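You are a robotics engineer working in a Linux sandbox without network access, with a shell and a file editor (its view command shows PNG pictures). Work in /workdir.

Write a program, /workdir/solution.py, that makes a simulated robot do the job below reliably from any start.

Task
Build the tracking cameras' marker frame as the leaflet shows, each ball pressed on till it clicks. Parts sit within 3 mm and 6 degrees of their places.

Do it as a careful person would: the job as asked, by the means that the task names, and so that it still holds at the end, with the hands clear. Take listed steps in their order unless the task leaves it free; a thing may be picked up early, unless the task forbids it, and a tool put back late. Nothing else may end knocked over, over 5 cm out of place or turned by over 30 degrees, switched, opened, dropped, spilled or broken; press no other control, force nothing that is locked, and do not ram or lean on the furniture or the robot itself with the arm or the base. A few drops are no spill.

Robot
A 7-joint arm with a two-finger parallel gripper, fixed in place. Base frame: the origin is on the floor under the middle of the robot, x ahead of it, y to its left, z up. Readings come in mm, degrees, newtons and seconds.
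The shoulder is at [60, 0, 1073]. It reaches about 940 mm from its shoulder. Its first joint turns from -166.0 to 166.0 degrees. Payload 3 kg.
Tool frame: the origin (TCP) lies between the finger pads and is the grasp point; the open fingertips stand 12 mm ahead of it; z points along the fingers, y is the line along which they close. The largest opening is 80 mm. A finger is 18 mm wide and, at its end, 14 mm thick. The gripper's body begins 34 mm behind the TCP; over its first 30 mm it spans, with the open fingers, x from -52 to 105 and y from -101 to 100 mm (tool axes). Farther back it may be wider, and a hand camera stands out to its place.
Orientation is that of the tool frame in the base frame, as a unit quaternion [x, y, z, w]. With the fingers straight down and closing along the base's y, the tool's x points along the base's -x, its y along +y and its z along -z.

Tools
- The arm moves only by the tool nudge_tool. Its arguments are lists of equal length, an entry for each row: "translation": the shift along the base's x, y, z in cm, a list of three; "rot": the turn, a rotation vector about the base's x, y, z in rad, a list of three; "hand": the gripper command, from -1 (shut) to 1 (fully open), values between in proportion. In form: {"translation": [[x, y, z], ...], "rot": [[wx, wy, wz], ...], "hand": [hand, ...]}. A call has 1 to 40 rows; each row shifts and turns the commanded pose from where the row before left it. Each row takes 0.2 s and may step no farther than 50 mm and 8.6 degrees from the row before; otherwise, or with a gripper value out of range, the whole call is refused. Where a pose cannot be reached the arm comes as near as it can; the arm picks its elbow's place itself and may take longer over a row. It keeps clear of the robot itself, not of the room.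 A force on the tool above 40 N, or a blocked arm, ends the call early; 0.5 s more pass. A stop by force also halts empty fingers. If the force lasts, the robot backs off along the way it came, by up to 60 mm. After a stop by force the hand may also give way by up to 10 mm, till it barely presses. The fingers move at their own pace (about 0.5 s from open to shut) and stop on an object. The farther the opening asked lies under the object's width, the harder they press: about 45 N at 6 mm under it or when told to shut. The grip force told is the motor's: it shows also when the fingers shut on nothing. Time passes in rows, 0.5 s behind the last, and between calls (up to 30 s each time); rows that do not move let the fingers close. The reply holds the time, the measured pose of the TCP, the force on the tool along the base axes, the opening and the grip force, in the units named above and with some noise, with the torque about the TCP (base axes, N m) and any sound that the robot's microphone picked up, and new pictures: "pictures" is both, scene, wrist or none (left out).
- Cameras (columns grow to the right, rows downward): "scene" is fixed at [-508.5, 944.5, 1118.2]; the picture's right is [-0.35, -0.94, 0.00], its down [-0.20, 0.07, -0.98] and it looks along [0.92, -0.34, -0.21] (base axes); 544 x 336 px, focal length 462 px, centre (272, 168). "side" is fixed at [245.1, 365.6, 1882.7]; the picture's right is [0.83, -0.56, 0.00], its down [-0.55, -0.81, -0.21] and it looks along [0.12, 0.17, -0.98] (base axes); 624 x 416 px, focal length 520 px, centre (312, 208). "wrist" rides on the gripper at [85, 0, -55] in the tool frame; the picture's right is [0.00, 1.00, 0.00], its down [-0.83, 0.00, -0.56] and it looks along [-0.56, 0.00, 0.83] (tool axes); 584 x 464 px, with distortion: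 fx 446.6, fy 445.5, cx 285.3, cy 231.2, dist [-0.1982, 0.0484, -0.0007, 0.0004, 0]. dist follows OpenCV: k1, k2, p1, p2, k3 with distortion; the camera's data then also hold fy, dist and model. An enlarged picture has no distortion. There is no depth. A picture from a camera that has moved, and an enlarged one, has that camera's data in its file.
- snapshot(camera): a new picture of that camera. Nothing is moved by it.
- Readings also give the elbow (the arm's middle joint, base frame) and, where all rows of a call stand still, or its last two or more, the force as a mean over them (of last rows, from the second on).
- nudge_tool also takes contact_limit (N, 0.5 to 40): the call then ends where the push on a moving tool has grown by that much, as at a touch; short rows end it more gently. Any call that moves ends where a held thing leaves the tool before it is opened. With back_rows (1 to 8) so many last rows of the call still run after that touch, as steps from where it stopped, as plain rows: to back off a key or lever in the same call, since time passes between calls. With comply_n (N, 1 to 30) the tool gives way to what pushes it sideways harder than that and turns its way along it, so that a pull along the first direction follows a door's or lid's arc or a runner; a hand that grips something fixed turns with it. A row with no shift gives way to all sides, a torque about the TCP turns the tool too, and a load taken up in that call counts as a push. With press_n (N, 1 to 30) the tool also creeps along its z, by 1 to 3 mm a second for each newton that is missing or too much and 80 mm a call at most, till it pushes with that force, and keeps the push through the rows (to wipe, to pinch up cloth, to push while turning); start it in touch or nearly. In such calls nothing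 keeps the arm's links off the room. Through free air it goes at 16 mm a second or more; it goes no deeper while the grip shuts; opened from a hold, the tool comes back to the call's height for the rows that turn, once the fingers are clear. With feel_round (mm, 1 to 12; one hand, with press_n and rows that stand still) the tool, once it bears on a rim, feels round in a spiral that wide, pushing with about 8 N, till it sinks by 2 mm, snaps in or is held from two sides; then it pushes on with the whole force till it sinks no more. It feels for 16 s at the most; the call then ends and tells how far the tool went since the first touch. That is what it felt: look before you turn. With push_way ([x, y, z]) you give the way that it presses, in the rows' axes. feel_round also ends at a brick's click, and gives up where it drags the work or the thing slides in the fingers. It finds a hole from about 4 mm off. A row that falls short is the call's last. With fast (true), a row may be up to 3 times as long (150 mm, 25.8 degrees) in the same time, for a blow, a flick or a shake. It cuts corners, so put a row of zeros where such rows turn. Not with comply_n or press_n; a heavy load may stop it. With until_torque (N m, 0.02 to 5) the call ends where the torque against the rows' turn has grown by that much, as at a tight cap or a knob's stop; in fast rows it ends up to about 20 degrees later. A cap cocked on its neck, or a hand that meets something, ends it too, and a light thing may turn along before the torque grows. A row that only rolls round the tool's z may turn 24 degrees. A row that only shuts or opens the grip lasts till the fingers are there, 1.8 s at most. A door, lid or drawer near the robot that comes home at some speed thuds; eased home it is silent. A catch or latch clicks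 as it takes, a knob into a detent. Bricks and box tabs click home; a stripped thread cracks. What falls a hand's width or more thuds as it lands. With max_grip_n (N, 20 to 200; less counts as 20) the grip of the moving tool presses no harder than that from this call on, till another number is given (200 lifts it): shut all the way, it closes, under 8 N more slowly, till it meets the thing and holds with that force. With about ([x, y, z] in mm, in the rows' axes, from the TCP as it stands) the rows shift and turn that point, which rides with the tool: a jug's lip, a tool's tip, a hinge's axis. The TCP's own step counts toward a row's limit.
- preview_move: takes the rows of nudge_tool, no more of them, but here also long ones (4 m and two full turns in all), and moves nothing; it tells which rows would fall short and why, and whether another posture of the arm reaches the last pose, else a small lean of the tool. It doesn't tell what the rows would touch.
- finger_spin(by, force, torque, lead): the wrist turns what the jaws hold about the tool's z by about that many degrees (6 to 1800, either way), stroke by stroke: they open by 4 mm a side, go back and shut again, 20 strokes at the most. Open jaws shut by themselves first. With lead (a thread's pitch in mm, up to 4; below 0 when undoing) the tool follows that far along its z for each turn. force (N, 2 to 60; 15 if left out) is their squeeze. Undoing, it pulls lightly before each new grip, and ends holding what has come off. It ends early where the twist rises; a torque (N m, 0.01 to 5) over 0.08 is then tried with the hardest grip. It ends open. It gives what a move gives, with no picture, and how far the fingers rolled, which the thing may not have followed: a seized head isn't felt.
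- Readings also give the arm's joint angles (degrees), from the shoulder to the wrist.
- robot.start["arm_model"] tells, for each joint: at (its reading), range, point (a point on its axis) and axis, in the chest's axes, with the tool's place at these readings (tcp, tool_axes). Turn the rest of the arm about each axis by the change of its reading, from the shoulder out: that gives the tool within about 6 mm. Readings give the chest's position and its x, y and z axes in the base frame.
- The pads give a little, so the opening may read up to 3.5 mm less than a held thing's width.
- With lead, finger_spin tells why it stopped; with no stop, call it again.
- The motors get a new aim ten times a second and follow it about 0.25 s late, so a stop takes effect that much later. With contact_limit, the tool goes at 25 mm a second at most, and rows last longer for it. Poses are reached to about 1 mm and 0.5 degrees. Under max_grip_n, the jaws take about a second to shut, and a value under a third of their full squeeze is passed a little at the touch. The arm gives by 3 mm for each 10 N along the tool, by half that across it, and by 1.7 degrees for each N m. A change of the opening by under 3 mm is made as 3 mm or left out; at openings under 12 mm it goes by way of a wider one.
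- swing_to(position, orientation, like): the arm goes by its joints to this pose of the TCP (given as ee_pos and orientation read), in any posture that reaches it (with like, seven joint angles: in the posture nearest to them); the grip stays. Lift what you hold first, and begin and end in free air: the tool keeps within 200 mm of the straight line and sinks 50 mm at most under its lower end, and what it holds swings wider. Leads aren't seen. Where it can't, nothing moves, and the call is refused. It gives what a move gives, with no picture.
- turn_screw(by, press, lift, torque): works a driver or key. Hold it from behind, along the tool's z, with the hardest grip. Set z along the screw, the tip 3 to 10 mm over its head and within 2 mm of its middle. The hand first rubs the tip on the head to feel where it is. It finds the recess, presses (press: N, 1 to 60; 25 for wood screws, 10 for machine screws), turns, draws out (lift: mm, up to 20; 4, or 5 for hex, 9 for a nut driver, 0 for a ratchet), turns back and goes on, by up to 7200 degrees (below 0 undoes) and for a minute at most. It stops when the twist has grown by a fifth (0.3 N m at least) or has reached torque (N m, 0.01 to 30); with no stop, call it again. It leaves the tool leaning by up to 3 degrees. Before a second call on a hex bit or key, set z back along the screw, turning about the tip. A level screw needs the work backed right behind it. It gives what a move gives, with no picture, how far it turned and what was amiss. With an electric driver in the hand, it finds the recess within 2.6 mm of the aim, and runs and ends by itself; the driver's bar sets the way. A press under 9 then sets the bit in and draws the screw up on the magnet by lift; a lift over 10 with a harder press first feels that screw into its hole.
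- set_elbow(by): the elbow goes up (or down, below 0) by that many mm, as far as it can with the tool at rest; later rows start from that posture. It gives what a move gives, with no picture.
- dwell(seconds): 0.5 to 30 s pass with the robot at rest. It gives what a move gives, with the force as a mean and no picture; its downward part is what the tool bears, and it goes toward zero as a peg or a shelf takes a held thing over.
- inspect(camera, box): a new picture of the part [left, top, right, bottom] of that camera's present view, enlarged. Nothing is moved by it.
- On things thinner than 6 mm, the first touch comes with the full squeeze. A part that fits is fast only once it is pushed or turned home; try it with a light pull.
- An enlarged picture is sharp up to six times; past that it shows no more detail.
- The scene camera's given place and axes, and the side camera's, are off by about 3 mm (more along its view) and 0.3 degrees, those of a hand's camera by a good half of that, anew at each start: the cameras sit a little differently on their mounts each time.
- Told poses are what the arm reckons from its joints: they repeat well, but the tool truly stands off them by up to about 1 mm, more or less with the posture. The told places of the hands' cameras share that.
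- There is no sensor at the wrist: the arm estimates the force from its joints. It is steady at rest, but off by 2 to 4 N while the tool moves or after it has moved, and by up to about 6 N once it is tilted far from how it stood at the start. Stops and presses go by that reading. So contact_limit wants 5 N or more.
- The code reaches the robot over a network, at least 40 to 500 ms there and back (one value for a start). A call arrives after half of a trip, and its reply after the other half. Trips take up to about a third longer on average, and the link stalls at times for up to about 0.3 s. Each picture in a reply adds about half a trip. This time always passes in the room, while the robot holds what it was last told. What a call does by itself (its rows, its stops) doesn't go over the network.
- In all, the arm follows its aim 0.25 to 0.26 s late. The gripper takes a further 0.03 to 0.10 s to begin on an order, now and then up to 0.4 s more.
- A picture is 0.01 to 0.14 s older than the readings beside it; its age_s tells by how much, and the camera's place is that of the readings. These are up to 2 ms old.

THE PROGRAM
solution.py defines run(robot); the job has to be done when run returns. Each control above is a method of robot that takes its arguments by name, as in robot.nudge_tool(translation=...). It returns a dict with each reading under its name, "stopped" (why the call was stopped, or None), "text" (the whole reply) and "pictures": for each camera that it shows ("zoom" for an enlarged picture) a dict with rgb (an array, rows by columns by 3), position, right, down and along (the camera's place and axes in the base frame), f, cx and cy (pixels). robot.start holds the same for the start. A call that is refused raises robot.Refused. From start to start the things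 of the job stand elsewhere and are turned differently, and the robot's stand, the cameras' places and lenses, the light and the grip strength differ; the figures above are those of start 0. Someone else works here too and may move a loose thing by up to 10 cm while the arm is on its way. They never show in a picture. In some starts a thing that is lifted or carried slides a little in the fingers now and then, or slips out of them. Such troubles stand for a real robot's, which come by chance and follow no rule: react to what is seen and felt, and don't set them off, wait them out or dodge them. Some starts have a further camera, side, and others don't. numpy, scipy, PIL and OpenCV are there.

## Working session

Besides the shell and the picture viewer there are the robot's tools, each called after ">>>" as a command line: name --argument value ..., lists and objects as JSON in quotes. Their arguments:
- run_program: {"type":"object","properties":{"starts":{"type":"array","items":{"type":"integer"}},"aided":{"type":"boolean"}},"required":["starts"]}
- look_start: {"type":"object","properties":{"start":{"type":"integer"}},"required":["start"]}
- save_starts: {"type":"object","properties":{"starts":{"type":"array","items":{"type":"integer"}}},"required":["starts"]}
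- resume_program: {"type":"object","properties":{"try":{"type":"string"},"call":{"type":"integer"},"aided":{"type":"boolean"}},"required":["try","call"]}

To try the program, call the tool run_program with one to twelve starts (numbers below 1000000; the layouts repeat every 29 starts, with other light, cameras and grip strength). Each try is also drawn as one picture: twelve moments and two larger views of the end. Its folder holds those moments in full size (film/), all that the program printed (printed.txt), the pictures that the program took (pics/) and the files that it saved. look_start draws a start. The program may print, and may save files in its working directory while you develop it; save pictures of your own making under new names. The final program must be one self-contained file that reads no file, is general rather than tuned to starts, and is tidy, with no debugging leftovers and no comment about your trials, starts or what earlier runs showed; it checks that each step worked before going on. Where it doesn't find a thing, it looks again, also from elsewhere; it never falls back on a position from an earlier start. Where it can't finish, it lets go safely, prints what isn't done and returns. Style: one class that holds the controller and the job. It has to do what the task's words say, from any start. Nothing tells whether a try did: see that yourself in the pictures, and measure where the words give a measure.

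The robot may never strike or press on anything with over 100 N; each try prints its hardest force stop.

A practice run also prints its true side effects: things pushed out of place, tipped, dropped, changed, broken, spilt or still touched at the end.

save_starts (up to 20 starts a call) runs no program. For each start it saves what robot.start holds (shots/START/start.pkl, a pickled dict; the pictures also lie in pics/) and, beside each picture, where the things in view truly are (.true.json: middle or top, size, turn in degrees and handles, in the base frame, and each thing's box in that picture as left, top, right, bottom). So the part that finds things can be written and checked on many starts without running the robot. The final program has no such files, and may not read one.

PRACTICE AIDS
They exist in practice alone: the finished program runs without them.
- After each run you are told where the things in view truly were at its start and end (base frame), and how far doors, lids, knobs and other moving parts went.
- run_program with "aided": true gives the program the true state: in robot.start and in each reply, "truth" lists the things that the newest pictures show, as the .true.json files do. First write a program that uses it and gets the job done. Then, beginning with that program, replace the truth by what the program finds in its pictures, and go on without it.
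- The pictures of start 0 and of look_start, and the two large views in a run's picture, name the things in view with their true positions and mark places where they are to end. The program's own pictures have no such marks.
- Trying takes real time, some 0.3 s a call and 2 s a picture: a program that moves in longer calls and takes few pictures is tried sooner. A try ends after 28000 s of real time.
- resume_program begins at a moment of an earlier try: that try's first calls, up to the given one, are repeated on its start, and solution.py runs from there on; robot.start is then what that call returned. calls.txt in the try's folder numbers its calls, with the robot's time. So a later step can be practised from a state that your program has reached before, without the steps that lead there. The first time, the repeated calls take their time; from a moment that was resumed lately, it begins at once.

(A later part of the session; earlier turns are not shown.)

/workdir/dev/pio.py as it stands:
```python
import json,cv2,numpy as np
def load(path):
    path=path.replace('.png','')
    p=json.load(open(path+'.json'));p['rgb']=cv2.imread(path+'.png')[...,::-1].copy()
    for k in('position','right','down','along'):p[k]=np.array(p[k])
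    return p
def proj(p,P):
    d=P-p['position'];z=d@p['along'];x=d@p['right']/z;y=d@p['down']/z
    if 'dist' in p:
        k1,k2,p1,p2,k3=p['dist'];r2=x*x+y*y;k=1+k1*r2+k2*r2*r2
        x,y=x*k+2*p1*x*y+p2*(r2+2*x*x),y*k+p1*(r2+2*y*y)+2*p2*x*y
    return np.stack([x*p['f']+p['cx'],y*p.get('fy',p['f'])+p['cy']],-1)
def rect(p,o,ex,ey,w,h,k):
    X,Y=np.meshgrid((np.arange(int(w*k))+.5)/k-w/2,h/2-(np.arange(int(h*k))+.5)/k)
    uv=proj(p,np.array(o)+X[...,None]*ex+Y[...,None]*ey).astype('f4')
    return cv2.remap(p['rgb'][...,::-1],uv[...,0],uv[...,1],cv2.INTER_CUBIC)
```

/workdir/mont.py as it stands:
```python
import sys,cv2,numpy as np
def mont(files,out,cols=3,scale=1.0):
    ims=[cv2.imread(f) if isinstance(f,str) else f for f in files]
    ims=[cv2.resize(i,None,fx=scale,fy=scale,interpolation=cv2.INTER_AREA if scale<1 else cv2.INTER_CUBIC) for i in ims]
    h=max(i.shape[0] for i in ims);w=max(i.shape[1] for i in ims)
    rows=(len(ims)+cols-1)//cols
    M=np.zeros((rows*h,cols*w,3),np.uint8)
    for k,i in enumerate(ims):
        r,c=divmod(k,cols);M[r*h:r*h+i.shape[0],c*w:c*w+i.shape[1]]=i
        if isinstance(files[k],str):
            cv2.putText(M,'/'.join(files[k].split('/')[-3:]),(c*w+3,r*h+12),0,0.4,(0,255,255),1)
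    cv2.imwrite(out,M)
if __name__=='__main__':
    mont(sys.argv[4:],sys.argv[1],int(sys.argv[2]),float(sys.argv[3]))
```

```bash
cd /workdir && sed -n 420,1100p src/f_job.py | head -c 29000
```

```text
        pose = self.parts[name]
        steps = np.arange(-reach, reach + 1, 20)
        moves = lattice(steps, steps, turns)
        poses = levels(moves + [*pose[:2, 3], yaw_of(pose)], self.table)
        points = place_all(poses, outline)
        room = lookup(self.ground, points).min(1)
        radii = np.linalg.norm((points - self.shoulder) * FLAT, axis=2)
        costs = (np.linalg.norm(moves[:, :2], axis=1) / 300 + np.abs(moves[:, 2]) / 240
                 + 3 * np.maximum(1 - room / 30, 0) ** 2 + (np.maximum(radii.max(1) - 720, 0) / 70) ** 2
                 + (np.maximum(380 - radii.min(1), 0) / 50) ** 2)
        best = np.argsort(np.where(room > 3, costs, np.inf))[:min((room > 3).sum(), 1500)]
        return poses[best], costs[best]

    def glance(self, sites):
        """A quick guess at the cost of building the frame at each site."""
        frame, gone, costs = completed({"block": np.eye(4)}), ["block"], np.zeros(len(sites))
        for name in ARM_LENGTH:
            gone.append(name)
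            clouds = clouds_of(self.parts, *gone)
            costs += self.efforts(name, sites @ frame[name], grips_of(name)[0][[5, 7]], clouds).min(1)
            costs += self.crowding(sites[:, None] @ frame[name], BOUNDS[name][None], clouds)
        for name in POST_LENGTH:
            apart = np.linalg.norm((sites @ frame[name] - self.parts["holder"])[:, :2, 3], axis=1)
            costs += 2 * np.maximum(1 - apart / 220, 0)
        return costs

    def plan_slides(self, sites):
        """For each site, the cheapest way to slide the block there."""
        block, clouds = self.parts["block"], clouds_of(self.parts, "block")
        ways = np.array([slide_way(block, site, 9) for site in sites])
        grips, costs = grips_of("block")
        opening = opening_for("block", block)
        costs = costs + np.stack([self.effort(ways @ grip, opening, clouds, SWIVELS[:1]) for grip in grips], 1)
        costs += 1 + self.crowding(ways[:, 1:], BOUNDS["block"][None], clouds)[:, None]
        room = lookup(self.ground, place_all(ways[:, 1:], footprint("block")))
        costs += 2 * BLOCKED * (room < 2).mean(2).max(1)[:, None]
        costs[np.abs(sites - block)[:, :2].max((1, 2)) < 1e-3] = 0
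        return [Plan(cost.min(), grips[cost.argmin()], way) for cost, way in zip(costs, ways)]

    def plan_site(self):
        """The slide that brings the block to where the frame is built most easily."""
        frame = completed({"block": np.eye(4)})
        outline = np.vstack([place(frame[name], footprint(name)) for name in ("block", *ARM_LENGTH)])
        sites, costs = self.places("block", 300, np.arange(-180, 180, 15), outline)
        glances = self.glance(sites)
        best = np.argsort(costs + glances)[:300]
        slides = [slide._replace(cost=slide.cost + cost)
                  for slide, cost in zip(self.plan_slides(sites[best]), costs[best])]
        shortlist = np.argsort([slide.cost for slide in slides] + glances[best])[:10]
        return min((slides[k]._replace(cost=slides[k].cost + self.outlook(slides[k].way[-1])) for k in shortlist),
                   key=lambda plan: plan.cost)

    def plan_parking(self, name, needed, tilt=0.0):
        """How to set a part down, standing or tilted, well away from the needed points and from all else."""
        rest, clouds, lying = resting(name, 0, tilt), clouds_of(self.parts, name), tilt > 0
        corners, righting = corners_of(name, rest), is_lying(self.parts[name]) and not lying
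        turns = np.arange(-180, 180, 20) if play_of(name, rest) else [0]
        covered = place(rest, CLOUDS[name]) if lying else footprint(name)
        spots, costs = self.places(name, 240 if is_round(name) else 360, turns, covered)
        padded = np.array([corners.min(0), corners.max(0)]) + np.outer((-1, 1), FLAT) * (25 if is_round(name) else 12)
        costs += self.crowding(spots[:, None], padded[None], {**clouds, "needed": needed})
        best = np.argsort(costs)[:600 if lying else 60]
        spots, costs = spots[best] @ rest, costs[best]
        if righting:
            tops = np.array([self.parts["holder"] @ make_pose(spot) for spot in HOLDER_SPOTS])
            crowding = self.crowding(tops[:, None], BOUNDS[name][None], clouds_of(self.parts, name, "holder"))
            spots, costs = np.concatenate([spots, tops]), np.concatenate([costs, crowding + (name not in BALLS)])
        grips = grips_of(name, rest)[0][:2 if lying else None]
        costs += self.efforts(name, spots, grips, clouds).min(1).clip(0, BLOCKED)
        best = np.argsort(costs)[:len(costs) if righting else 40 if lying else 8]
        goals = np.array([spun(name, spot) for spot in spots[best]])
        costs = np.repeat(costs[best], goals.shape[1])
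        return self.plan(name, self.parts, goals.reshape(-1, 4, 4), costs, not righting)

    def plan_drag(self, name, parts):
        """How to draw an arm nearer, or a lying post along its axis, with the shut fingers on its back."""
        pose, clouds = parts[name], clouds_of(parts, name)
        outward = (middle_of(name, pose) - self.shoulder) * FLAT
        bearing = self.bearing_of(middle_of(name, pose))
        if name in ARM_LENGTH:
            swerves = np.linspace(-60, 60, 5)
            shifts = -np.clip(np.linalg.norm(outward) - 760, 40, 80) * heading(bearing + swerves)
            costs = (swerves / 50) ** 2
        else:
            shifts = np.outer((-45, 45, -80, 80, -120, 120), heading(yaw_of(pose)))
            costs = np.linalg.norm(shifts, axis=1) / 100
        ways = np.array([[shifted(pose, shift * t) for t in np.linspace(0, 1, 4)] for shift in shifts])
        costs += self.crowding(ways[:, 1:], BOUNDS[name][None] + [[4], [-4]], clouds)
        costs += 2 * BLOCKED * (lookup(self.ground, place_all(ways[:, -1], CLOUDS[name])) < 2).mean(1)
        if is_lying(pose):
            costs += self.efforts(name, ways[:, -1], grips_of(name, pose, True)[0], clouds).min(1).clip(0, BLOCKED)
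        grips, grip_costs = presses_of(name, pose, bearing)
        costs = costs[:, None] + grip_costs + [self.effort(way @ grips[:, None], 0, clouds) for way in ways]
        way, grip = np.unravel_index(np.argmin(costs), costs.shape)
        return Plan(costs.min(), grips[grip], ways[way])

    def blockers(self, name, plan, opening):
        clouds = clouds_of(self.parts, name)
        hand = self.rooms((plan.way @ plan.grip)[None], hand_boxes(opening), clouds)
        part = self.rooms(plan.way[None, 1:], BOUNDS[name][None], clouds)
        return [other for other in clouds if self.is_loose(other) and min(hand[other], part[other]) < 0]

    # Handling

    def approach(self, name, plan, opening):
        """Brings the hand over a part and measures the part."""
        self.parts[name] = plan.way[0]
        self.set_opening(opening)
        self.travel(shifted(plan.way[0] @ plan.grip, HOVER * UP))
        view = self.look()
        self.locate(name, view)
        if name in ARM_LENGTH:
            self.parts[name] = right_way_round([view], name, self.parts[name])
            if self.parts[name][:3, 0] @ plan.way[0][:3, 0] < 0:
                raise RuntimeError(f"the {name} lies the other way round")

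    def take(self, name, plan):
        self.approach(name, plan, opening_for(name, plan.way[0]))
        if not self.move(self.parts[name] @ plan.grip, step=3, contact_limit=9):
            raise RuntimeError(f"the fingers did not get down to the {name}")
        self.locate(name, self.look(), again=True)
        miss = (self.parts[name] @ plan.grip - self.tool)[:3, 3]
        if np.linalg.norm(miss) > 0.6:
            self.move(shifted(self.aim, miss))
        grip = np.linalg.inv(self.tool) @ self.parts[name]
        self.set_opening(0.0)
        if not -3.5 < self.width - KINDS[kind_of(name)].width < (9 if is_lying(self.parts[name]) else 3.5):
            raise RuntimeError(f"the fingers did not close on the {name}")
        self.held, self.grip, self.first_grip = name, grip, grip

    def lift(self):
        if not (self.rise(22, step=5) and self.rise(15)):
            raise RuntimeError(f"the {self.held} did not come up")

    def release(self, pose=None):
        """Lets go of the held part, which rests at a pose or else flat on the table, and rises clear of it."""
        name, self.held = self.held, None
        held = self.tool @ self.grip
        self.parts[name] = level(held[:3, 3] * FLAT + self.table * UP, yaw_of(held)) if pose is None else pose
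        self.set_opening(opening_for(name, self.parts[name]))
        self.rise(20, step=8)
        self.rise(55)

    def slipped(self, pivot, slide, roll, pitch):
        """The held part's pose, had it slid down and then tipped about a pivot since it was taken."""
        slip = make_pose(turn=(roll, pitch, 0)) @ make_pose(-slide * UP)
        return pivot @ slip @ np.linalg.inv(pivot) @ self.tool @ self.first_grip

    def fit_held(self, start, view, slack, reach, pivot):
        """The held part's pose near a start, the share of its outline borne out, and its merit by that."""
        others = self.others(self.held)
        pose, support, _ = fit(self.held, start, [view], others, slack, reach, pivot)
        return pose, support, (support - 0.4) * outline_size(view, self.held, pose, others)

    def find_upset(self, pose, view, pivot):
        """A clearly better pose of a round part whose top has come down between the pads, or None."""
        name, upset = self.held, UPSETS[kind_of(self.held)]
        view = view._replace(valid=np.ones_like(view.valid))
        best, least = None, max(upset.doubt * self.fit_held(pose, view, KINDS[kind_of(name)].firm, 1.5, pivot)[2], 0)
        for start in [self.tool @ self.grip] + [self.slipped(pivot, *slip) for slip in upset.slips]:
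            pose, support, merit = self.fit_held(start, view, upset.slack, 3.5, pivot)
            above = place(pose, BOUNDS[name][1] * UP)[2] - self.tool[2, 3]
            if merit > least and support > 0.65 and -8 < above < 18:
                best, least = pose, merit
        return best

    def measure_grip(self, view):
        """Measures how the held part lies between the fingers, where it may have slid down or tipped."""
        name, kind = self.held, KINDS[kind_of(self.held)]
        expected = self.tool @ self.grip
        if outline_size(view, name, expected, self.others(name)) < (12 if name in POST_LENGTH else 25):
            return
        pivot = make_pose(self.tool[:3, 3]) @ shifted(expected, -expected[:3, 3])
        pose, support, merit = self.fit_held(expected, view, kind.firm, 1.5, pivot)
        trusted = abs((np.linalg.inv(expected) @ pose)[0, 3]) < 2
        merit *= 1.12 if trusted else 1
        starts = [(expected, 0.0)] + [(self.slipped(pivot, *slip), np.hypot(*slip[1:])) for slip in kind.slips]
        for start, tipping in starts if support < 0.93 or not trusted else ():
            slid, _, rival = self.fit_held(start, view, kind.loose, 2.5, pivot)
            if rival * (1 - tipping / 200) > merit:
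                pose, merit = slid, rival * (1 - tipping / 200)
        upset = self.find_upset(pose, view, pivot) if is_round(name) else None
        if upset is None and merit <= 0:
            raise RuntimeError(f"the {name} cannot be seen between the fingers")
        self.parts[name] = pose if upset is None else upset
        self.grip = np.linalg.inv(self.tool) @ self.parts[name]

    def steer(self, goal):
        """Moves so that the held part comes to a pose."""
        if not self.move(goal @ np.linalg.inv(self.tool @ self.grip) @ self.aim, step=15):
            raise RuntimeError(f"the {self.held} was stopped on its way")

    def trim(self, goal):
        """The arm settles in small jerks, so it is rocked a little till the held part rests on its aim."""
        for count in range(14):
            spot = (self.tool @ self.grip)[:3, 3]
            miss = goal[:3, 3] - spot
            if np.linalg.norm(miss * (1, 1, 0.2)) < 0.22:
                break
            gain = 1.0 if np.linalg.norm(miss * FLAT) > 0.8 else np.array([0.4, 0.4, 1.0])
            self.move(make_pose(spot + gain * miss, 0.1 * heading(137 * count)) @ shifted(self.aim, -spot), step=6)

    def height_over(self, goal):
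        return (self.tool @ self.grip - goal)[2, 3]

    def insert(self, name, plan):
        """Lines the held part up by sight and feels it into its seat, trying beside the aim after a miss."""
        base, depth = BASES[name], KINDS[kind_of(name)].depth
        seat = np.linalg.inv(self.parts[base]) @ plan.way[-1]
        self.carry(shifted(plan.way[-1], (depth + 55) * UP) @ np.linalg.inv(self.grip))

        def aim():
            view = self.look()
            self.measure_grip(view)
            self.locate(base, view)
            return self.parts[base] @ seat

        for gap in (25, 10):
            self.steer(shifted(aim(), (depth + gap) * UP))
        for offset in OFFSETS:
            goal = aim() @ make_pose((*offset, 0))
            self.trim(shifted(goal, (depth + 2) * UP))
            if self.sink(6, give=1.6) > 4 and self.press_home(goal):
                self.unload()
                return self.release(goal)
            self.unload()
            self.rise(max(depth + 10 - self.height_over(goal), 0), step=6)
        raise RuntimeError(f"the {name} does not go into the {base}")

    def press_home(self, goal):
        if self.held not in BALLS:
            self.sink(self.height_over(goal) + 3, give=2.5, step=2)
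            return self.height_over(goal) < 3
        self.snapped.discard(self.held)
        for _ in range(16):
            if self.held in self.snapped or self.reply["contact_force"][2] > 30 or not self.rise(-1.2):
                break
        return self.held in self.snapped

    def is_seated(self, name):
        seat = self.parts[BASES[name]] @ SEATS[name]
        return np.linalg.norm(middle_of(name, self.parts[name]) - middle_of(name, seat)) < 3

    def confirm(self, name):
        """Makes sure by sight that a part that was let go sits in its seat."""
        self.locate(name, self.look())
        if not self.is_seated(name):
            self.astray.add(name)
            raise RuntimeError(f"the {name} has not stayed in its seat")
        self.parts[name] = self.parts[BASES[name]] @ SEATS[name]
        self.built.add(name)

    def set_down(self, spot):
        self.carry(shifted(spot, 30 * UP) @ np.linalg.inv(self.grip))
        self.measure_grip(self.look())
        self.steer(shifted(spot, 6 * UP))
        self.sink(12, give=1.2)
        self.unload()
        if is_lying(spot):
            self.astray.add(self.held)
        self.release(spot)

    def slide_block(self, plan):
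        self.take("block", plan)
        way = slide_way(self.parts["block"], plan.way[-1], 40)
        arrived = self.follow(way @ np.linalg.inv(way[0]) @ self.aim, contact_limit=25)
        self.release()
        self.locate("block", self.look())
        miss = corners_of("block", self.parts["block"]) - corners_of("block", way[-1])
        self.sited = arrived and np.abs(miss).max() < 6

    def drag(self, name, plan):
        self.approach(name, plan, 0.0)
        if not self.move(shifted(self.parts[name] @ plan.grip, 5 * UP), step=3, contact_limit=9):
            raise RuntimeError(f"the fingers did not get down to the {name}")
        if self.sink(12, give=1.8) >= 12:
            raise RuntimeError(f"the fingers did not meet the {name}")
        self.move(shifted(self.aim, (plan.way[-1] - plan.way[0])[:3, 3]), step=4, contact_limit=15)
        self.rise(60)
        self.set_opening(80.0)
        self.parts[name] = shifted(self.parts[name], 0.7 * (plan.way[-1] - plan.way[0])[:3, 3])
        self.astray |= {name} & POST_LENGTH.keys()
        self.surveyed = False

    # The job

    def needed_for(self, name, plan):
        """Points that a plan, and the frame that is to come, need free."""
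        site = plan.way[-1] if name == "block" else self.parts["block"]
        return np.vstack([swept(plan.way @ plan.grip, hand_boxes(opening_for(name, plan.way[0]))),
                          swept(plan.way, BOUNDS[name][None]), *clouds_of(completed({"block": site})).values()])

    def park(self, name, plan):
        self.take(name, plan)
        self.lift()
        self.set_down(plan.way[-1])

    def move_aside(self, name, needed):
        """Parks a part out of the way, standing rather than as it lies, or else drags it."""
        if name in self.astray:
            self.examine(name)
        lying, opening = is_lying(self.parts[name]), opening_for(name, self.parts[name])
        options = [(self.plan_parking(name, needed), 0, opening, self.park)]
        for turn in (45, 0)[:int(lying) + int(tilt_of(self.parts[name]) > 110)]:
            tilt = max(LYING[name], tilt_of(self.parts[name]) - turn)
            options.append((self.plan_parking(name, needed, tilt), 3 * BLOCKED - turn / 10, opening, self.park))
        if name in ARM_LENGTH or name in POST_LENGTH and lying:
            options.append((self.plan_drag(name, self.parts), 4 * BLOCKED if lying else BLOCKED / 2, 0, self.drag))
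        for plan, _, opening, action in sorted(options, key=lambda option: option[0].cost + option[1]):
            if np.isfinite(plan.cost) and not self.blockers(name, plan, opening):
                return action(name, plan)
        raise RuntimeError(f"the {name} cannot be reached")

    def make_way(self, name, plan):
        """Moves aside a loose part that is in a plan's way; tells whether there was one."""
        blockers = self.blockers(name, plan, opening_for(name, plan.way[0]))
        if blockers:
            self.move_aside(blockers[0], self.needed_for(name, plan))
        return bool(blockers)

    def site_block(self):
        plan = self.plan_site()
        if np.isinf(plan.cost):
            raise RuntimeError("there is no place for the frame")
        for name in ARM_LENGTH:
            if np.isinf(self.efforts(name, self.parts[name][None], grips_of(name, anyhow=True)[0], {}).min()):
                now, later = (self.plan_drag(name, {**self.parts, "block": block}) for block in plan.way[[0, -1]])
                if now.cost < min(later.cost, BLOCKED):
                    return self.drag(name, now)
        if np.allclose(plan.way[0], plan.way[-1], atol=1e-3):
            self.sited = True
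        elif not self.make_way("block", plan):
            self.slide_block(plan)

    def advance(self, name):
        """Fits a part, or first stands it up, or brings nearer what could not be taken, or clears the way."""
        frame, parts = completed({"block": self.parts["block"]}), dict(self.parts)
        if name in self.astray:
            self.examine(name)
            parts[name] = self.parts[name]
            if self.is_seated(name) and (name not in BALLS or name in self.snapped):
                return self.confirm(name)
        for part in self.left_to_do()[:2 if name == "red arm" else 1]:
            if is_lying(parts[part]) or np.isinf(self.plan_fitting(part, parts).cost):
                return self.move_aside(part, np.vstack([*clouds_of(frame).values()]))
            parts[part] = frame[part]
        plan = self.plan_fitting(name, self.parts)
        if not self.make_way(name, plan):
            self.take(name, plan)
            self.lift()
            self.insert(name, plan)
            self.confirm(name)

    def back_off(self):
        """Sets down what the hand holds and lifts the open hand clear."""
        if self.held in BASES:
            self.astray.add(self.held)
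            try:
                self.unload()
                self.lift()
                self.parts[self.held] = self.tool @ self.grip
                around = place(self.parts["block"], lattice(range(-100, 201, 20), range(-100, 201, 20), [10]))
                plan = self.plan_parking(self.held, around, LYING[self.held] if is_lying(self.parts[self.held]) else 0)
                self.set_down(plan.way[-1])
            except RuntimeError as trouble:
                print(f"Setback: {trouble}.")
        if self.held in BASES:
            self.sink(250, give=2.5, step=2)
            self.unload()
        if self.held:
            self.release()
        elif self.tool[2, 3] < self.shoulder[2] - 50:
            self.set_opening(self.opening or min(self.width + 15, 80.0))
            self.rise(60)

    def left_to_do(self):
        return [name for name in BASES if name not in self.built]

    def build(self):
        setbacks = 0
        for _ in range(120):
            try:
                if not self.surveyed:
                    self.survey()
                elif not self.calibrated:
                    self.calibrate()
                elif not (self.sited or self.built):
                    self.site_block()
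                elif self.left_to_do():
                    self.advance(self.left_to_do()[0])
                else:
                    break
            except RuntimeError as trouble:
                print(f"Setback: {trouble}.")
                self.surveyed, setbacks = False, setbacks + 1
                self.back_off()
                if setbacks > 15:
                    break
        if self.tool[2, 3] < self.shoulder[2]:
            self.rise(80)
        print("Not fitted: " + ", ".join(self.left_to_do()) + "." if self.left_to_do() else "The frame is built.")


def run(robot):
    FrameBuilder(robot).build()
```

```bash
cd /workdir && cat src/e_parts.py && cat dev/z3.py && cat dev/t36.py && ls runs/031_start112 | head -20 && grep -n "" runs/031_start112/trace.txt | sed -n 1,400p | cut -c1-170 | grep -n -i -A3 -B3 "red post" | head -120
```

```text
Kind = namedtuple("Kind", "width opening depth firm loose slips")
Upset = namedtuple("Upset", "slack slips doubt")
Plan = namedtuple("Plan", "cost grip way")

# Each part with the one that carries it, in the leaflet's order.
BASES = {"red arm": "block", "green arm": "block",
         "blue post": "block", "green post": "green arm", "red post": "red arm",
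         **dict(zip(BALLS, POST_LENGTH))}
SEATS = {"red arm": level((24.3, 0, 0)), "green arm": level((0, 24.3, 0), 90),
         **{post: level((ARM_LENGTH.get(BASES[post], HOLE_FROM_END) - HOLE_FROM_END, 0, THICKNESS - SPIGOT))
            for post in POST_LENGTH},
         **{ball: level((0, 0, POST_LENGTH[BASES[ball]] - STUD)) for ball in BALLS}}
HOLDER_SLOTS = {"post": [(x, y, HOLDER_HEIGHT - SPIGOT) for x in (-55, 0, 55) for y in (-30, 30)],
                "ball": [(x, y, HOLDER_HEIGHT) for x in (-55, 0, 55) for y in (-30, 30)]}
HOLDER_SPOTS = [*lattice((-67, -27, 0, 27, 67), (-45, 45), [HOLDER_HEIGHT]), *lattice((-67, 67), [0], [HOLDER_HEIGHT])]

# firm and loose: how far a part may be off in the fingers, as taken and once it has moved in them.
# slips: the slides, rolls and pitches from which a part that has moved is sought.
KINDS = {
    "block": Kind(width=46, opening=62, depth=0, firm=None, loose=None, slips=None),
    "arm": Kind(width=26, opening=44, depth=THICKNESS, firm=(1, 1, 0, 0, 0, 1), loose=(1, 1, 3, 0.5, 5, 1),
                slips=lattice(range(0, 13, 3), [0], (-8, 0, 8))),
    "post": Kind(width=17, opening=32, depth=SPIGOT, firm=(1, 1, 0, 0.3, 0.1, 0), loose=(0.3, 1, 3, 0.3, 0.1, 0),
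                 slips=lattice(range(0, 31, 3), [0], [0])),
    "ball": Kind(width=23, opening=40, depth=STUD, firm=(1, 0.6, 0, 2, 0.1, 0), loose=(0.7, 0.4, 2, 6, 4, 0),
                 slips=[(slide, 4.6 * side * slide, pitch)
                        for slide, side, pitch in lattice((1, 3, 5), (-1, 0, 1), (-9, 0, 9))]),
}
# The same for a part that has got to the edge of the pads; doubt: how many times better it must match.
UPSETS = {
    "post": Upset(slack=(2, 1, 4, 1, 5, 0), slips=lattice(range(14, 36, 5), [0], range(-24, 25, 12)), doubt=1.15),
    "ball": Upset(slack=(3, 0.5, 3, 6, 8, 0), slips=lattice((-3, 0, 4), (-8, 0, 8), (-30, -12, 0)), doubt=1.8),
}
MARGINS = {"leaflet": 14.0, "red post": 7.0}
BLOCKED = 6.0
CLEARANCE = 26.0
HOVER = 80.0

# Where a part is tried beside the aim, one after the other, till it goes in.
OFFSETS = [(0, 0), (0, 0), (0.7, 0), (0.3, 0.5), (0.3, -0.5), (-0.7, 0), (1.4, 0), (0.5, 1.0), (0.5, -1.0),
           (-0.6, 0.7), (-0.6, -0.7), (-1.4, 0), (2.1, 0)]


def kind_of(name):
    return name.split()[-1]


def is_round(name):
    return kind_of(name) in ("post", "ball")


def play_of(name, pose):
    """How far a part's turn on the table is sought beside the expected one."""
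    return 0 if is_round(name) and not is_lying(pose) else 20 if name in BALLS else 4


def opening_for(name, pose):
    """How wide the fingers open for a part: wider for a ball on its side, which may still be rolling."""
    return KINDS[kind_of(name)].opening + 12 * (name in BALLS and is_lying(pose))


def footprint(name):
    return CLOUDS[name][CLOUDS[name][:, 2] == 0][::2]


def place_all(poses, points):
    return points @ np.swapaxes(poses[..., :3, :3], -1, -2) + poses[..., None, :3, 3]


def levels(rows, height):
    """Level poses from rows of x, y and yaw."""
    poses = np.tile(level((0, 0, height)), (len(rows), 1, 1))
    poses[:, :2, 3], poses[:, :3, 0], poses[:, :3, 1] = rows[:, :2], heading(rows[:, 2]), heading(rows[:, 2] + 90)
    return poses


def slide_way(start, goal, count):
    first = np.array([*start[:2, 3], yaw_of(start)])
    change = np.array([*(goal - start)[:2, 3], wrap(yaw_of(goal) - first[2])])
    return levels(np.linspace(first, first + change, count), start[2, 3])


def spun(name, pose):
    """The poses of a part that cannot be told from the given one."""
    return pose @ levels(lattice([0], [0], np.arange(0, 360, 360 if play_of(name, pose) else 15)), 0)


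def grips_of(name, pose=np.eye(4), anyhow=False):
    """The tool's poses on a part, and their costs. Unless anyhow, they suit fitting it or standing it up."""
    if name == "block":
        options = [(hand_pose(36 * heading(45) + 15 * UP, yaw, tilt), tilt / 30)
                   for yaw in (45, 225) for tilt in (0, 18)]
    elif name in ARM_LENGTH:
        stations = np.linspace(32, ARM_LENGTH[name] - 16, 6) if anyhow else (42, 54, 66)
        options = [(hand_pose((x, 0, 16), yaw, tilt), abs(x - 60) / 60 + abs(tilt - 10) / 40)
                   for x in stations for yaw in (180, 0)[:1 + anyhow] for tilt in (-10, 0, 10, 22)]
    elif is_lying(pose):
        rest, top = resting(name, 0, tilt_of(pose) if name in BALLS else LYING[name]), BOUNDS[name][1, 2]
        stations = [BALL_CENTRE] if name in BALLS else np.linspace(top - 16, 24 if anyhow else top * 0.65, 4)
        asides = (-5, 0, 5) if name in BALLS and anyhow else [0]
        yaws = range(0, 360, 10 if name in BALLS else 180) if anyhow else [0]
        tilts, easiest = ((-22, -5, 10, 27, 42), 10) if anyhow else ((-27, -21, -14, -6, 2), -21)
        upright = np.linalg.inv(rest)
        options = [(upright @ hand_pose(place(rest, z * UP) * FLAT + aside * heading(yaw) + 17 * UP, yaw, tilt),
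                    (stations[0] - z) / 150 + abs(aside) / 8 + abs(heading(yaw)[1]) + abs(tilt - easiest) / 30)
                   for z, aside, yaw, tilt in lattice(stations, asides, yaws, tilts)]
    else:
        heights = POST_LENGTH[name] - np.array([28, 20]) if name in POST_LENGTH else [BALL_CENTRE]
        options = [(hand_pose((0, 0, z), 0, tilt), (z - heights[0]) / 8 + abs(tilt - 10) / 25)
                   for z in heights for tilt in (0, 10, 20, 30)]
    return tuple(map(np.array, zip(*options)))


def presses_of(name, pose, bearing):
    """The poses of the shut fingers on the back of an arm or of a lying post, in its frame, and their costs."""
    length = np.ptp(BOUNDS[name], axis=0).max()
    if name in ARM_LENGTH:
        options = [((share * length, 0, THICKNESS), bearing + turn, tilt, 3 * abs(share - 0.5))
                   for share, turn, tilt in lattice((0.25, 0.5, 0.75), (-25, -5, 15), (20, 35))]
    else:
        choices = lattice((0.35, 0.55, 0.75), (-5, 0, 5), range(0, 360, 30), (0, 18, 38))
        options = [((-8.4, aside, share * length), yaw_of(pose) + turn, tilt, 3 * abs(share - 0.55) + abs(aside) / 5)
                   for share, aside, turn, tilt in choices if tilt == 0 or abs(heading(turn)[0]) > 0.8]
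    tools = [hand_pose(place(pose, spot), yaw, tilt) @ make_pose((8, 0, -11) if tilt else (0, 0, -12))
             for spot, yaw, tilt, _ in options]
    return np.linalg.inv(pose) @ tools, np.array([option[-1] for option in options])


def clouds_of(parts, *left_out):
    return {name: place(pose, CLOUDS[name]) for name, pose in parts.items() if name not in left_out}


def completed(parts):
    """The parts as they will stand once the frame is built on the block."""
    parts = dict(parts)
    for name, base in BASES.items():
        parts[name] = parts[base] @ SEATS[name]
    return parts


def swept(frames, boxes):
    """Points that fill the boxes in all of the frames."""
    points = np.vstack([lattice(*(np.linspace(a, b, int((b - a) / 15) + 2) for a, b in box.T)) for box in boxes])
    return np.unique(np.rint(np.vstack([place(frame, points) for frame in frames]) / 12), axis=0) * 12
from off import *
ims=[];C={}
for a in sys.argv[1:]:
    r,i=a.split(':');L=C.setdefault(r,runlog(r));e=L[int(i)-1];n=e['held'];v=vw(e)
    P=[x[2] for x in e['notes'] if x[0]=='grip'] or [e['parts'][n]]
    im=show(v,[(n,P[0])],e['parts'],1)[130:,150:510].copy();cv2.putText(im,a[-7:],(10,30),0,.8,(255,0,255),2);ims.append(im)
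mont(ims,'/workdir/tmp/a.png',3,1.1)
from off import *
ims=[];C={}
for a in sys.argv[1:]:
    r,i=a.split(':');L=C.setdefault(r,runlog(r));e=L[int(i)-1];n=e['held'];v=vw(e);v=v._replace(valid=np.ones_like(v.valid))
    k=int(i)-1
    while L[k]['held']: k-=1
    P0=e['tool']@L[k+1]['grip'];piv=make_pose(e['tool'][:3,3])@shifted(P0,-P0[:3,3]);oth={k:p for k,p in e['parts'].items() if k!=n}
    R=[];t=time.time()
    S=lattice((-3,0,4),(-10,0,10),(-30,-12,0,12)) if n in BALLS else lattice(range(14,36,5),[0],range(-24,25,6))
    for dz,ro,pi in S:
        Q,s,_=fit(n,piv@make_pose(turn=(ro,pi,0))@make_pose(-dz*UP)@np.linalg.inv(piv)@P0,[v],oth,(3,.5,3,6,8,0) if n in BALLS else (2,1,4,1,5,0),2.5 if n in BALLS else 4,piv);R.append((s,Q,(dz,ro,pi)))
    R.sort(key=lambda r:-r[0]);print(a,round(time.time()-t,1))
    for s,Q,st in R[:8:2]: print('  ',round(s,2),np.array(st),'tcp',(np.linalg.inv(Q)@e['tool'])[:3,3],'rot',Rotation.from_matrix((np.linalg.inv(P0)@Q)[:3,:3]).as_rotvec(degrees=True),'foot',(np.linalg.inv(piv)@Q)[:3,3])
    im=show(v,[(n,R[0][1])],oth,1)[130:,150:510].copy();cv2.putText(im,a[-7:],(10,30),0,.8,(255,0,255),2);ims.append(im)
mont(ims,'/workdir/tmp/a.png',3,1.1)
calls.txt
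film
film.png
log.pkl
pics
printed.txt
solution.py
trace.txt
76-76:[425 p61]    sink 11.5/14.3 lag 1.8 F [-2.5, -1.6, 4.5] drift [0.  0.1]
77-77:[425 p61]    home True over -0.2 [-2.5, -1.6, 4.5] None
78-78:[430 p62]    loc green post 1 d [1.04 0.05 0.  ] -0.00 sup 0.95 z 4.00
79:79:[430 p62] TAKE ('red post',) () cost 0.6 cpu 0.0 grip [ 0.  0. 34.] tilt 10 [803.03 318.66] 15 -> [470.46 625.73] 6
80:80:[434 p63]    loc red post 1 d [-2.23  0.63  0.  ] 0.00 sup 1.00 z 0.00
81:81:[441 p64]    loc red post 1 d [-0.29 -0.04  0.  ] 0.00 sup 0.96 z 0.00
82-82:[444 p64]    width 16.4 F [-2.2, 1.2, 1.6] q [  22   63    3   61   -5   46 -169]
83-83:[457 p64]    rows True 35 z 38/98 dq [ 0.  0. -0. -0.  0.  0. -0.]
84:84:[458 p65]    grip red post d [0. 0. 0.] [ 0.  0. -0.] tcp [ 0.04 -0.08 34.67] 
85-85:[458 p65]    loc red arm 1 d [-0.16  0.35  0.  ] -0.18 sup 0.98 z 0.00
86:86:[460 p66]    grip red post d [0. 0. 0.] [ 0.  0. -0.] tcp [ 0.04 -0.08 34.67] 
87-87:[460 p66]    loc red arm 1 d [0.13 0.09 0.  ] 0.04 sup 0.98 z 0.00
88:88:[461 p67]    grip red post d [0. 0. 0.] [ 0.  0. -0.] tcp [ 0.04 -0.08 34.67] 
89-89:[461 p67]    loc red arm 1 d [ 0.16 -0.21  0.  ] -0.02 sup 0.99 z 0.00
90-90:[470 p67]    sink 7.1/6.0 lag 0.8 F [0.5, -0.4, -0.2] drift [0.2 0. ] from [-0.1   0.01  0.9 ] [0.32 0.06 0.18]
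91-91:[472 p67]    sink 2.1/14.8 lag 4.7 F [-0.7, -0.8, 7.1] drift [0.  0.4]
92-92:[472 p67]    home False over 9.7 [-0.7, -0.8, 7.1] None
93:93:[475 p68]    grip red post d [0. 0. 0.] [ 0.  0. -0.] tcp [ 0.04 -0.08 34.67] 
94-94:[475 p68]    loc red arm 1 d [-0.   -0.01  0.  ] -0.03 sup 0.98 z 0.00
95-95:[481 p68]    sink 6.9/6.0 lag 0.3 F [-1.8, 0.3, 1.3] drift [0.  0.1] from [ 0.03 -0.17  0.3 ] [0.32 0.06 0.21]
96-96:[483 p68]    sink 1.9/14.4 lag 4.4 F [-1.9, -0.1, 8.7] drift [0.2 0.4]
97-97:[483 p68]    home False over 9.5 [-1.9, -0.1, 8.7] None
98:98:[485 p69]    grip red post d [0. 0. 0.] [ 0.  0. -0.] tcp [ 0.04 -0.08 34.67] 
99-99:[485 p69]    loc red arm 1 d [ 0.06 -0.02  0.  ] -0.01 sup 0.98 z 0.00
100-100:[501 p69]    sink 7.7/6.0 lag -0.5 F [-2.8, 1.2, -0.7] drift [0.6 0.4] from [ 0.05 -0.21  0.  ] [0.35 0.4  0.1 ]
101-101:[503 p69]    sink 0.7/13.3 lag 2.8 F [-3.7, -0.1, 3.3] drift [-0.1 -0.1]
102-102:[503 p69]    home False over 9.6 [-3.7, -0.1, 3.3] None
103:103:[505 p70]    grip red post d [0. 0. 0.] [ 0.  0. -0.] tcp [ 0.04 -0.08 34.67] 
104-104:[505 p70]    loc red arm 1 d [-0.63  0.2   0.  ] -0.21 sup 0.97 z 0.00
105-105:[522 p70]    sink 7.1/6.0 lag 0.2 F [-0.9, -1.1, 0.7] drift [-0.1  0. ] from [-0.27 -0.32 -0.4 ] [0.33 0.29 0.43]
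106-106:[523 p70]    sink 0.9/13.5 lag 3.3 F [-1.1, -2.5, 6.8] drift [0.1 0.2]
107-107:[523 p70]    home False over 9.6 [-1.1, -2.5, 6.8] None
108:108:[525 p71]    grip red post d [0. 0. 0.] [ 0.  0. -0.] tcp [ 0.04 -0.08 34.67] 
109-109:[525 p71]    loc red arm 1 d [ 0.24 -0.17  0.  ] -0.11 sup 0.98 z 0.00
110-110:[533 p71]    sink 6.6/6.0 lag 0.4 F [-3.1, -0.3, 2.3] drift [-0.4  0.1] from [ 0.15 -0.02  0.61] [0.9  0.26 0.58]
111-111:[536 p71]    sink 2.4/15.0 lag 4.0 F [-3.5, -0.3, 8.3] drift [ 0.  -0.3]
112-112:[536 p71]    home False over 9.6 [-3.5, -0.3, 8.3] None
113:113:[538 p72]    grip red post d [0. 0. 0.] [ 0.  0. -0.] tcp [ 0.04 -0.08 34.67] 
114-114:[538 p72]    loc red arm 1 d [-0.22 -0.25  0.  ] 0.28 sup 0.98 z 0.00
115-115:[548 p72]    sink 6.7/6.0 lag 0.6 F [-2.4, -0.8, -1.1] drift [0.2 0.2] from [ 0.11  0.14 -0.1 ] [0.79 0.15 0.18]
116-116:[551 p72]    sink 1.9/14.2 lag 4.7 F [-2.9, -2.1, 6.1] drift [0.  0.1]
117-117:[551 p72]    home False over 9.3 [-2.9, -2.1, 6.1] None
118:118:[553 p73]    grip red post d [0. 0. 0.] [ 0.  0. -0.] tcp [ 0.04 -0.08 34.67] 
119-119:[553 p73]    loc red arm 1 d [ 0.23 -0.14  0.  ] 0.17 sup 0.98 z 0.00
120-120:[569 p73]    sink 6.0/6.0 lag 1.1 F [-2.6, 0.6, 1.3] drift [-0.5 -0.2] from [-0.08 -0.05  0.11] [1.03 0.37 0.15]
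121-121:[571 p73]    sink 2.5/15.1 lag 4.6 F [-4.6, 1.1, 6.7] drift [0.6 0.4]
122-122:[571 p73]    home False over 9.6 [-4.6, 1.1, 6.7] None
123:123:[573 p74]    grip red post d [0. 0. 0.] [ 0.  0. -0.] tcp [ 0.04 -0.08 34.67] 
124-124:[573 p74]    loc red arm 1 d [-1.07  0.18  0.  ] -0.20 sup 0.97 z 0.00
125-125:[584 p74]    sink 6.1/6.0 lag 0.8 F [0.3, -0.1, 1.1] drift [-0.1 -0.1] from [0.01 0.02 0.3 ] [0.79 0.15 0.22]
126-126:[586 p74]    sink 2.4/15.2 lag 4.4 F [-1.3, -1.3, 5.7] drift [0.3 0.2]
127-127:[586 p74]    home False over 9.8 [-1.3, -1.3, 5.7] None
128:128:[588 p75]    grip red post d [0. 0. 0.] [ 0.  0. -0.] tcp [ 0.04 -0.08 34.67] 
129-129:[588 p75]    loc red arm 1 d [0.91 0.14 0.  ] -0.32 sup 0.98 z 0.00
130-130:[604 p75]    sink 6.1/6.0 lag 0.6 F [-0.8, -0.1, 0.8] drift [0.1 0.3] from [ 0.09 -0.02 -0.09] [0.8  0.27 0.54]
131-131:[606 p75]    sink 2.1/14.8 lag 4.5 F [-3.0, -1.6, 6.2] drift [0.1 0.4]
132-132:[606 p75]    home False over 9.7 [-3.0, -1.6, 6.2] None
133:133:[609 p76]    grip red post d [0. 0. 0.] [ 0.  0. -0.] tcp [ 0.04 -0.08 34.67] 
134-134:[609 p76]    loc red arm 1 d [-0.53 -0.02  0.  ] 0.20 sup 0.99 z 0.00
135-135:[625 p76]    sink 6.6/6.0 lag 0.9 F [-1.7, 0.1, -0.3] drift [0.1 0.2] from [-0.15 -0.86 -0.8 ] [0.79 0.15 0.34]
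136-136:[627 p76]    sink 1.0/13.6 lag 3.9 F [-1.9, -2.3, 5.5] drift [-0.3  0.4]
137-137:[627 p76]    home False over 9.6 [-1.9, -2.3, 5.5] None
138:138:[629 p77]    grip red post d [0. 0. 0.] [ 0.  0. -0.] tcp [ 0.04 -0.08 34.67] 
139-139:[629 p77]    loc red arm 1 d [ 0.98 -0.21  0.  ] 0.27 sup 0.99 z 0.00
140-140:[644 p77]    sink 6.0/6.0 lag 1.0 F [-1.9, 0.9, 0.4] drift [-0.2  0.2] from [-0.25 -0.11  0.21] [1.25 0.13 0.12]
141-141:[647 p77]    sink 2.4/15.2 lag 4.6 F [-1.0, -0.9, 5.1] drift [0.5 0.1]
142-142:[647 p77]    home False over 9.8 [-1.0, -0.9, 5.1] None
143:143:[649 p78]    grip red post d [0. 0. 0.] [ 0.  0. -0.] tcp [ 0.04 -0.08 34.67] 
144-144:[649 p78]    loc red arm 1 d [0.17 0.25 0.  ] 0.50 sup 0.99 z 0.00
145-145:[657 p78]    sink 6.8/6.0 lag 1.5 F [-0.1, -1.1, -1.5] drift [-0.2  0.1] from [-0.06 -0.06  0.41] [ 1.02  0.13 -0.4 ]
146-146:[659 p78]    sink 1.9/14.6 lag 5.6 F [-1.2, -1.2, 4.6] drift [0.2 0.1]
147-147:[659 p78]    home False over 9.7 [-1.2, -1.2, 4.6] None
148:148:[662 p79]    grip red post d [0. 0. 0.] [ 0.  0. -0.] tcp [ 0.04 -0.08 34.67] 
149-149:[662 p79]    loc red arm 1 d [0.73 0.15 0.  ] 0.44 sup 0.98 z 0.00
150-150:[676 p79]    sink 7.1/6.0 lag 1.2 F [-0.6, -0.2, -0.2] drift [ 0.  -0.2] from [ 0.1  -0.14  0.61] [ 1.15  0.35 -0.83]
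151-151:[678 p79]    sink 1.7/14.5 lag 5.5 F [-1.0, -3.6, 7.1] drift [0.  0.7]
152-152:[678 p79]    home False over 9.8 [-1.0, -3.6, 7.1] None
153:153:Setback: the red post does not go into the red arm.
154:154:[683 p79] PARK ('red post',) (0,) cost 0.3 cpu 1.4 grip [ 0.  0. 34.] tilt 10 [469.67 624.45] 6 -> [369.67 644.45] 6
155-155:[688 p79]    rows True 10 z 34/66 dq [-1. -0.  1.  0. -1.  0.  0.]
156:156:[688 p80]    grip red post d [0. 0. 0.] [ 0.  0. -0.] tcp [ 0.04 -0.08 34.67] 
157-157:[690 p80]    sink 0.0/12.0 lag 4.1 F [-3.3, 0.1, 8.4] drift [0.1 0. ]
158-158:[695 p80] SET [369.67 644.45 775.73] False
159-159:[715 p88] SURVEY cpu 10.5 table 775.7 ll454,812,0 hh700,290,0 bb608,515,0 rp370,642,0 fb640,311,22 sb713,229,22 tb676,270,22
160:160:[743 p91] EXAM red post [369.51 642.87 806.73] yaw -0 tilt 0 cpu 4 TRUE ((0, 0, 0),)
161:161:[743 p91] TAKE ('red post',) () cost 0.4 cpu 0.0 grip [ 0.  0. 34.] tilt 10 [369.51 642.87] -45 -> [469.9  624.33] -38
162:162:[754 p92]    loc red post 1 d [0.27 0.33 0.  ] -0.00 sup 0.97 z 0.00
163:163:[760 p93]    loc red post 1 d [-0.29  0.2   0.  ] -0.00 sup 1.00 z 0.00
164-164:[763 p93]    width 16.4 F [-0.6, -1.9, -0.9] q [ 66  50   1  81 -12  53 -61]
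165-165:[768 p93]    rows True 10 z 38/75 dq [-1.  0.  2.  0. -2.  0.  1.]
166:166:[769 p94]    grip red post d [ 0.  0. -0.] [-0. -0. -0.] tcp [-1.14 -0.23 34.37] 
167-167:[769 p94]    loc red arm 1 d [-0.39  0.42  0.  ] -0.18 sup 1.00 z 0.00
168:168:[770 p95]    grip red post d [ 0.  0. -0.] [-0. -0. -0.] tcp [-1.14 -0.23 34.37] 
169-169:[770 p95]    loc red arm 1 d [-0.28  0.09  0.  ] 0.01 sup 1.00 z 0.00
170:170:[772 p96]    grip red post d [ 0.  0. -0.] [-0. -0. -0.] tcp [-1.14 -0.23 34.37] 
171-171:[772 p96]    loc red arm 1 d [ 0.48 -0.14  0.  ] -0.01 sup 1.00 z 0.00
172-172:[782 p96]    sink 6.0/6.0 lag 0.2 F [-2.5, 0.0, 1.2] drift [0.2 0.2] from [0.08 0.17 0.4 ] [ 0.21  0.28 -0.05]
173-173:[789 p96]    sink 12.5/15.4 lag 3.7 F [-3.8, -1.4, 7.0] drift [0.5 0.1]
174-174:[789 p96]    home True over -0.1 [-3.8, -1.4, 7.0] None
175:175:[793 p97]    loc red post 1 d [0.47 0.43 0.  ] 0.00 sup 0.96 z 4.00
176-176:[793 p97] TAKE ('first ball',) () cost 0.6 cpu 0.0 grip [ 0.   0.  18.5] tilt 10 [640.17 311.26] -49 -> [607.97 514.69] -38
177-177:[799 p98]    loc first ball 1 d [-0.35  1.06  0.  ] -0.00 sup 0.93 z 22.00
178-178:[805 p99]    loc first ball 1 d [-0.44  0.09  0.  ] -0.00 sup 0.90 z 22.00
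--
207-207:[912 p111]    width 22.8 F [-1.1, -1.2, 2.0] q [  26   40   -1  102  -14   34 -110]
208-208:[927 p111]    rows True 32 z 74/134 dq [-4. -0.  5.  0. -4.  0.  2.]
209-209:[928 p112]    grip third ball d [-1.37  0.23 -0.  ] [ 0.09  0.   -0.  ] tcp [ 1.46 -0.14 19.68] 
210:210:[928 p112]    loc red post 1 d [-0.69 -0.16  0.  ] 0.00 sup 1.00 z 4.00
211-211:[930 p113]    grip third ball d [-0.03  0.01 -0.  ] [-0.08  0.    0.  ] tcp [ 1.48 -0.18 19.68] 
212:212:[930 p113]    loc red post 1 d [ 0.11 -0.26  0.  ] -0.00 sup 0.96 z 4.00
213-213:[933 p114]    grip third ball d [ 0.01 -0.02 -0.  ] [-0.1  0.   0. ] tcp [ 1.47 -0.19 19.68] 
214:214:[933 p114]    loc red post 1 d [-0.04 -0.1   0.  ] -0.00 sup 0.96 z 4.00
215-215:[948 p114]    sink 3.6/6.0 lag 2.3 F [-0.8, 0.1, 3.5] drift [-0.4  1. ] from [-0.13 -0.03  0.41] [ 0.1   0.3  -0.07]
216-216:[950 p115]    grip third ball d [ 0.01 -0.04 -0.  ] [-0.03  0.   -0.  ] tcp [ 1.46 -0.16 19.68] 
217:217:[950 p115]    loc red post 1 d [ 0.17 -0.06  0.  ] -0.00 sup 1.00 z 4.00
218-218:[966 p115]    sink 2.7/6.0 lag 1.8 F [-1.6, 1.3, 4.2] drift [-0.2 -0.7] from [-0.29  0.62 -0.19] [ 0.08  0.3  -0.07]
219-219:[968 p116]    grip third ball d [ 0.    0.02 -0.  ] [-0.04  0.   -0.  ] tcp [ 1.45 -0.2  19.68] 
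220:220:[968 p116]    loc red post 1 d [-0.27 -0.    0.  ] -0.00 sup 0.95 z 4.00
221-221:[984 p116]    sink 2.2/6.0 lag 2.7 F [-0.6, -1.8, 5.0] drift [0.1 0.2] from [-0.76  0.02 -0.39] [ 0.04  0.31 -0.07]
222-222:[986 p117]    grip third ball d [ 0.04 -0.06 -0.  ] [-0.16 -0.   -0.  ] tcp [ 1.41 -0.2  19.68] 
```

```bash
cd /workdir/dev && python z3.py 031_start112:64 031_start112:65 031_start112:67 031_start112:80 031_start112:94 031_start112:96 2>&1 | tail -5; cat off.py
```

```text
Traceback (most recent call last):
  File "/workdir/dev/z3.py", line 5, in <module>
    P=[x[2] for x in e['notes'] if x[0]=='grip'] or [e['parts'][n]]
                                                     ~~~~~~~~~~^^^
KeyError: None
import sys,pickle,json,glob,numpy as np,cv2,time
sys.path[:0]=['/workdir','/workdir/dev']
from mont import mont
from plan import truth
from pio import load
for f in sorted(glob.glob('/workdir/src/[a-f]_*.py')): exec(compile(open(f).read(),f,'exec'))
np.set_printoptions(precision=2,suppress=True,linewidth=170)
NOM=np.eye(4);NOM[:3,:3]=Rotation.from_matrix(np.array([[0,1,0],[-0.8265,0,-0.563],[-0.563,0,0.8265]]).T).as_matrix();NOM[:3,3]=[85,0,-55]
def cam_of(p):
    c=make_pose(p['position']);c[:3,:3]=Rotation.from_matrix(np.column_stack([p['right'],p['down'],p['along']])).as_matrix();return c
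def tool_of(p): return cam_of(p)@np.linalg.inv(NOM)
def tpose(t):
    P=level([*t['centre'][:2],t['foot_top_z'][0]],t['yaw'])
    if t['name'] in ARM_LENGTH: P=P@make_pose((-ARM_LENGTH[t['name']]/2,0,0))
    return P
def tworld(things):
    w={};k=0
    for t in things:
        n={'corner block':'block','marker holder':'holder'}.get(t['name'],t['name'])
        if n=='marker ball': n=BALLS[min(k,2)];k+=1
        if n in MODELS: w[n]=tpose(t)
    return w
def show(view,items=(),others={},k=1):
    im=np.clip(view.image[...,::-1]*170,0,255).astype('u1');im=cv2.resize(im,None,fx=k,fy=k,interpolation=cv2.INTER_CUBIC)
    for name,pose in items:
        for tone,pts,nm in contours(view,name,pose,{a:b for a,b in others.items() if a!=name}):
            px,dep=project(view,place(pose,pts));off,h=find_edges(view,tone,place(pose,pts),nm,0.7)
            for p,o,hh,dd in zip(px,off,h,dep):
                ok=hh>0.03 and abs(o)*dd/view.focal<2.5*max(.15,.5*dd/view.focal)
                cv2.circle(im,tuple(np.round(((p+.5)*k-.5)*8).astype(int)),8,(0,255,255) if ok else (255,0,255),-1,cv2.LINE_AA,3)
    return im
def runlog(d):
    d=d if d.startswith('/') else '/workdir/runs/'+d
    L=pickle.load(open(d+'/log.pkl','rb'))['log'];F=sorted(glob.glob(d+'/pics/*_wrist.png'),key=lambda f:int(f.split('/')[-1].split('_')[0]));F=F[len(F)-len(L):]
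    for e,f in zip(L,F): e['file']=f
    return L
def vw(e,white=None):
    p=dict(e['picture'],rgb=cv2.imread(e['file'])[...,::-1].copy())
    return make_view(p,e['tool'],e['width'],e['white'] if e['white'] is not None else white,e['mount'])
def crop(im,view,P,half,k,size=300):
    px,d=project(view,np.array(P));h=int(half*view.focal/d*k);return cv2.resize(cv2.getRectSubPix(im,(2*h,2*h),tuple(map(float,px*k))),(size,size),interpolation=cv2.INTER_AREA)
```

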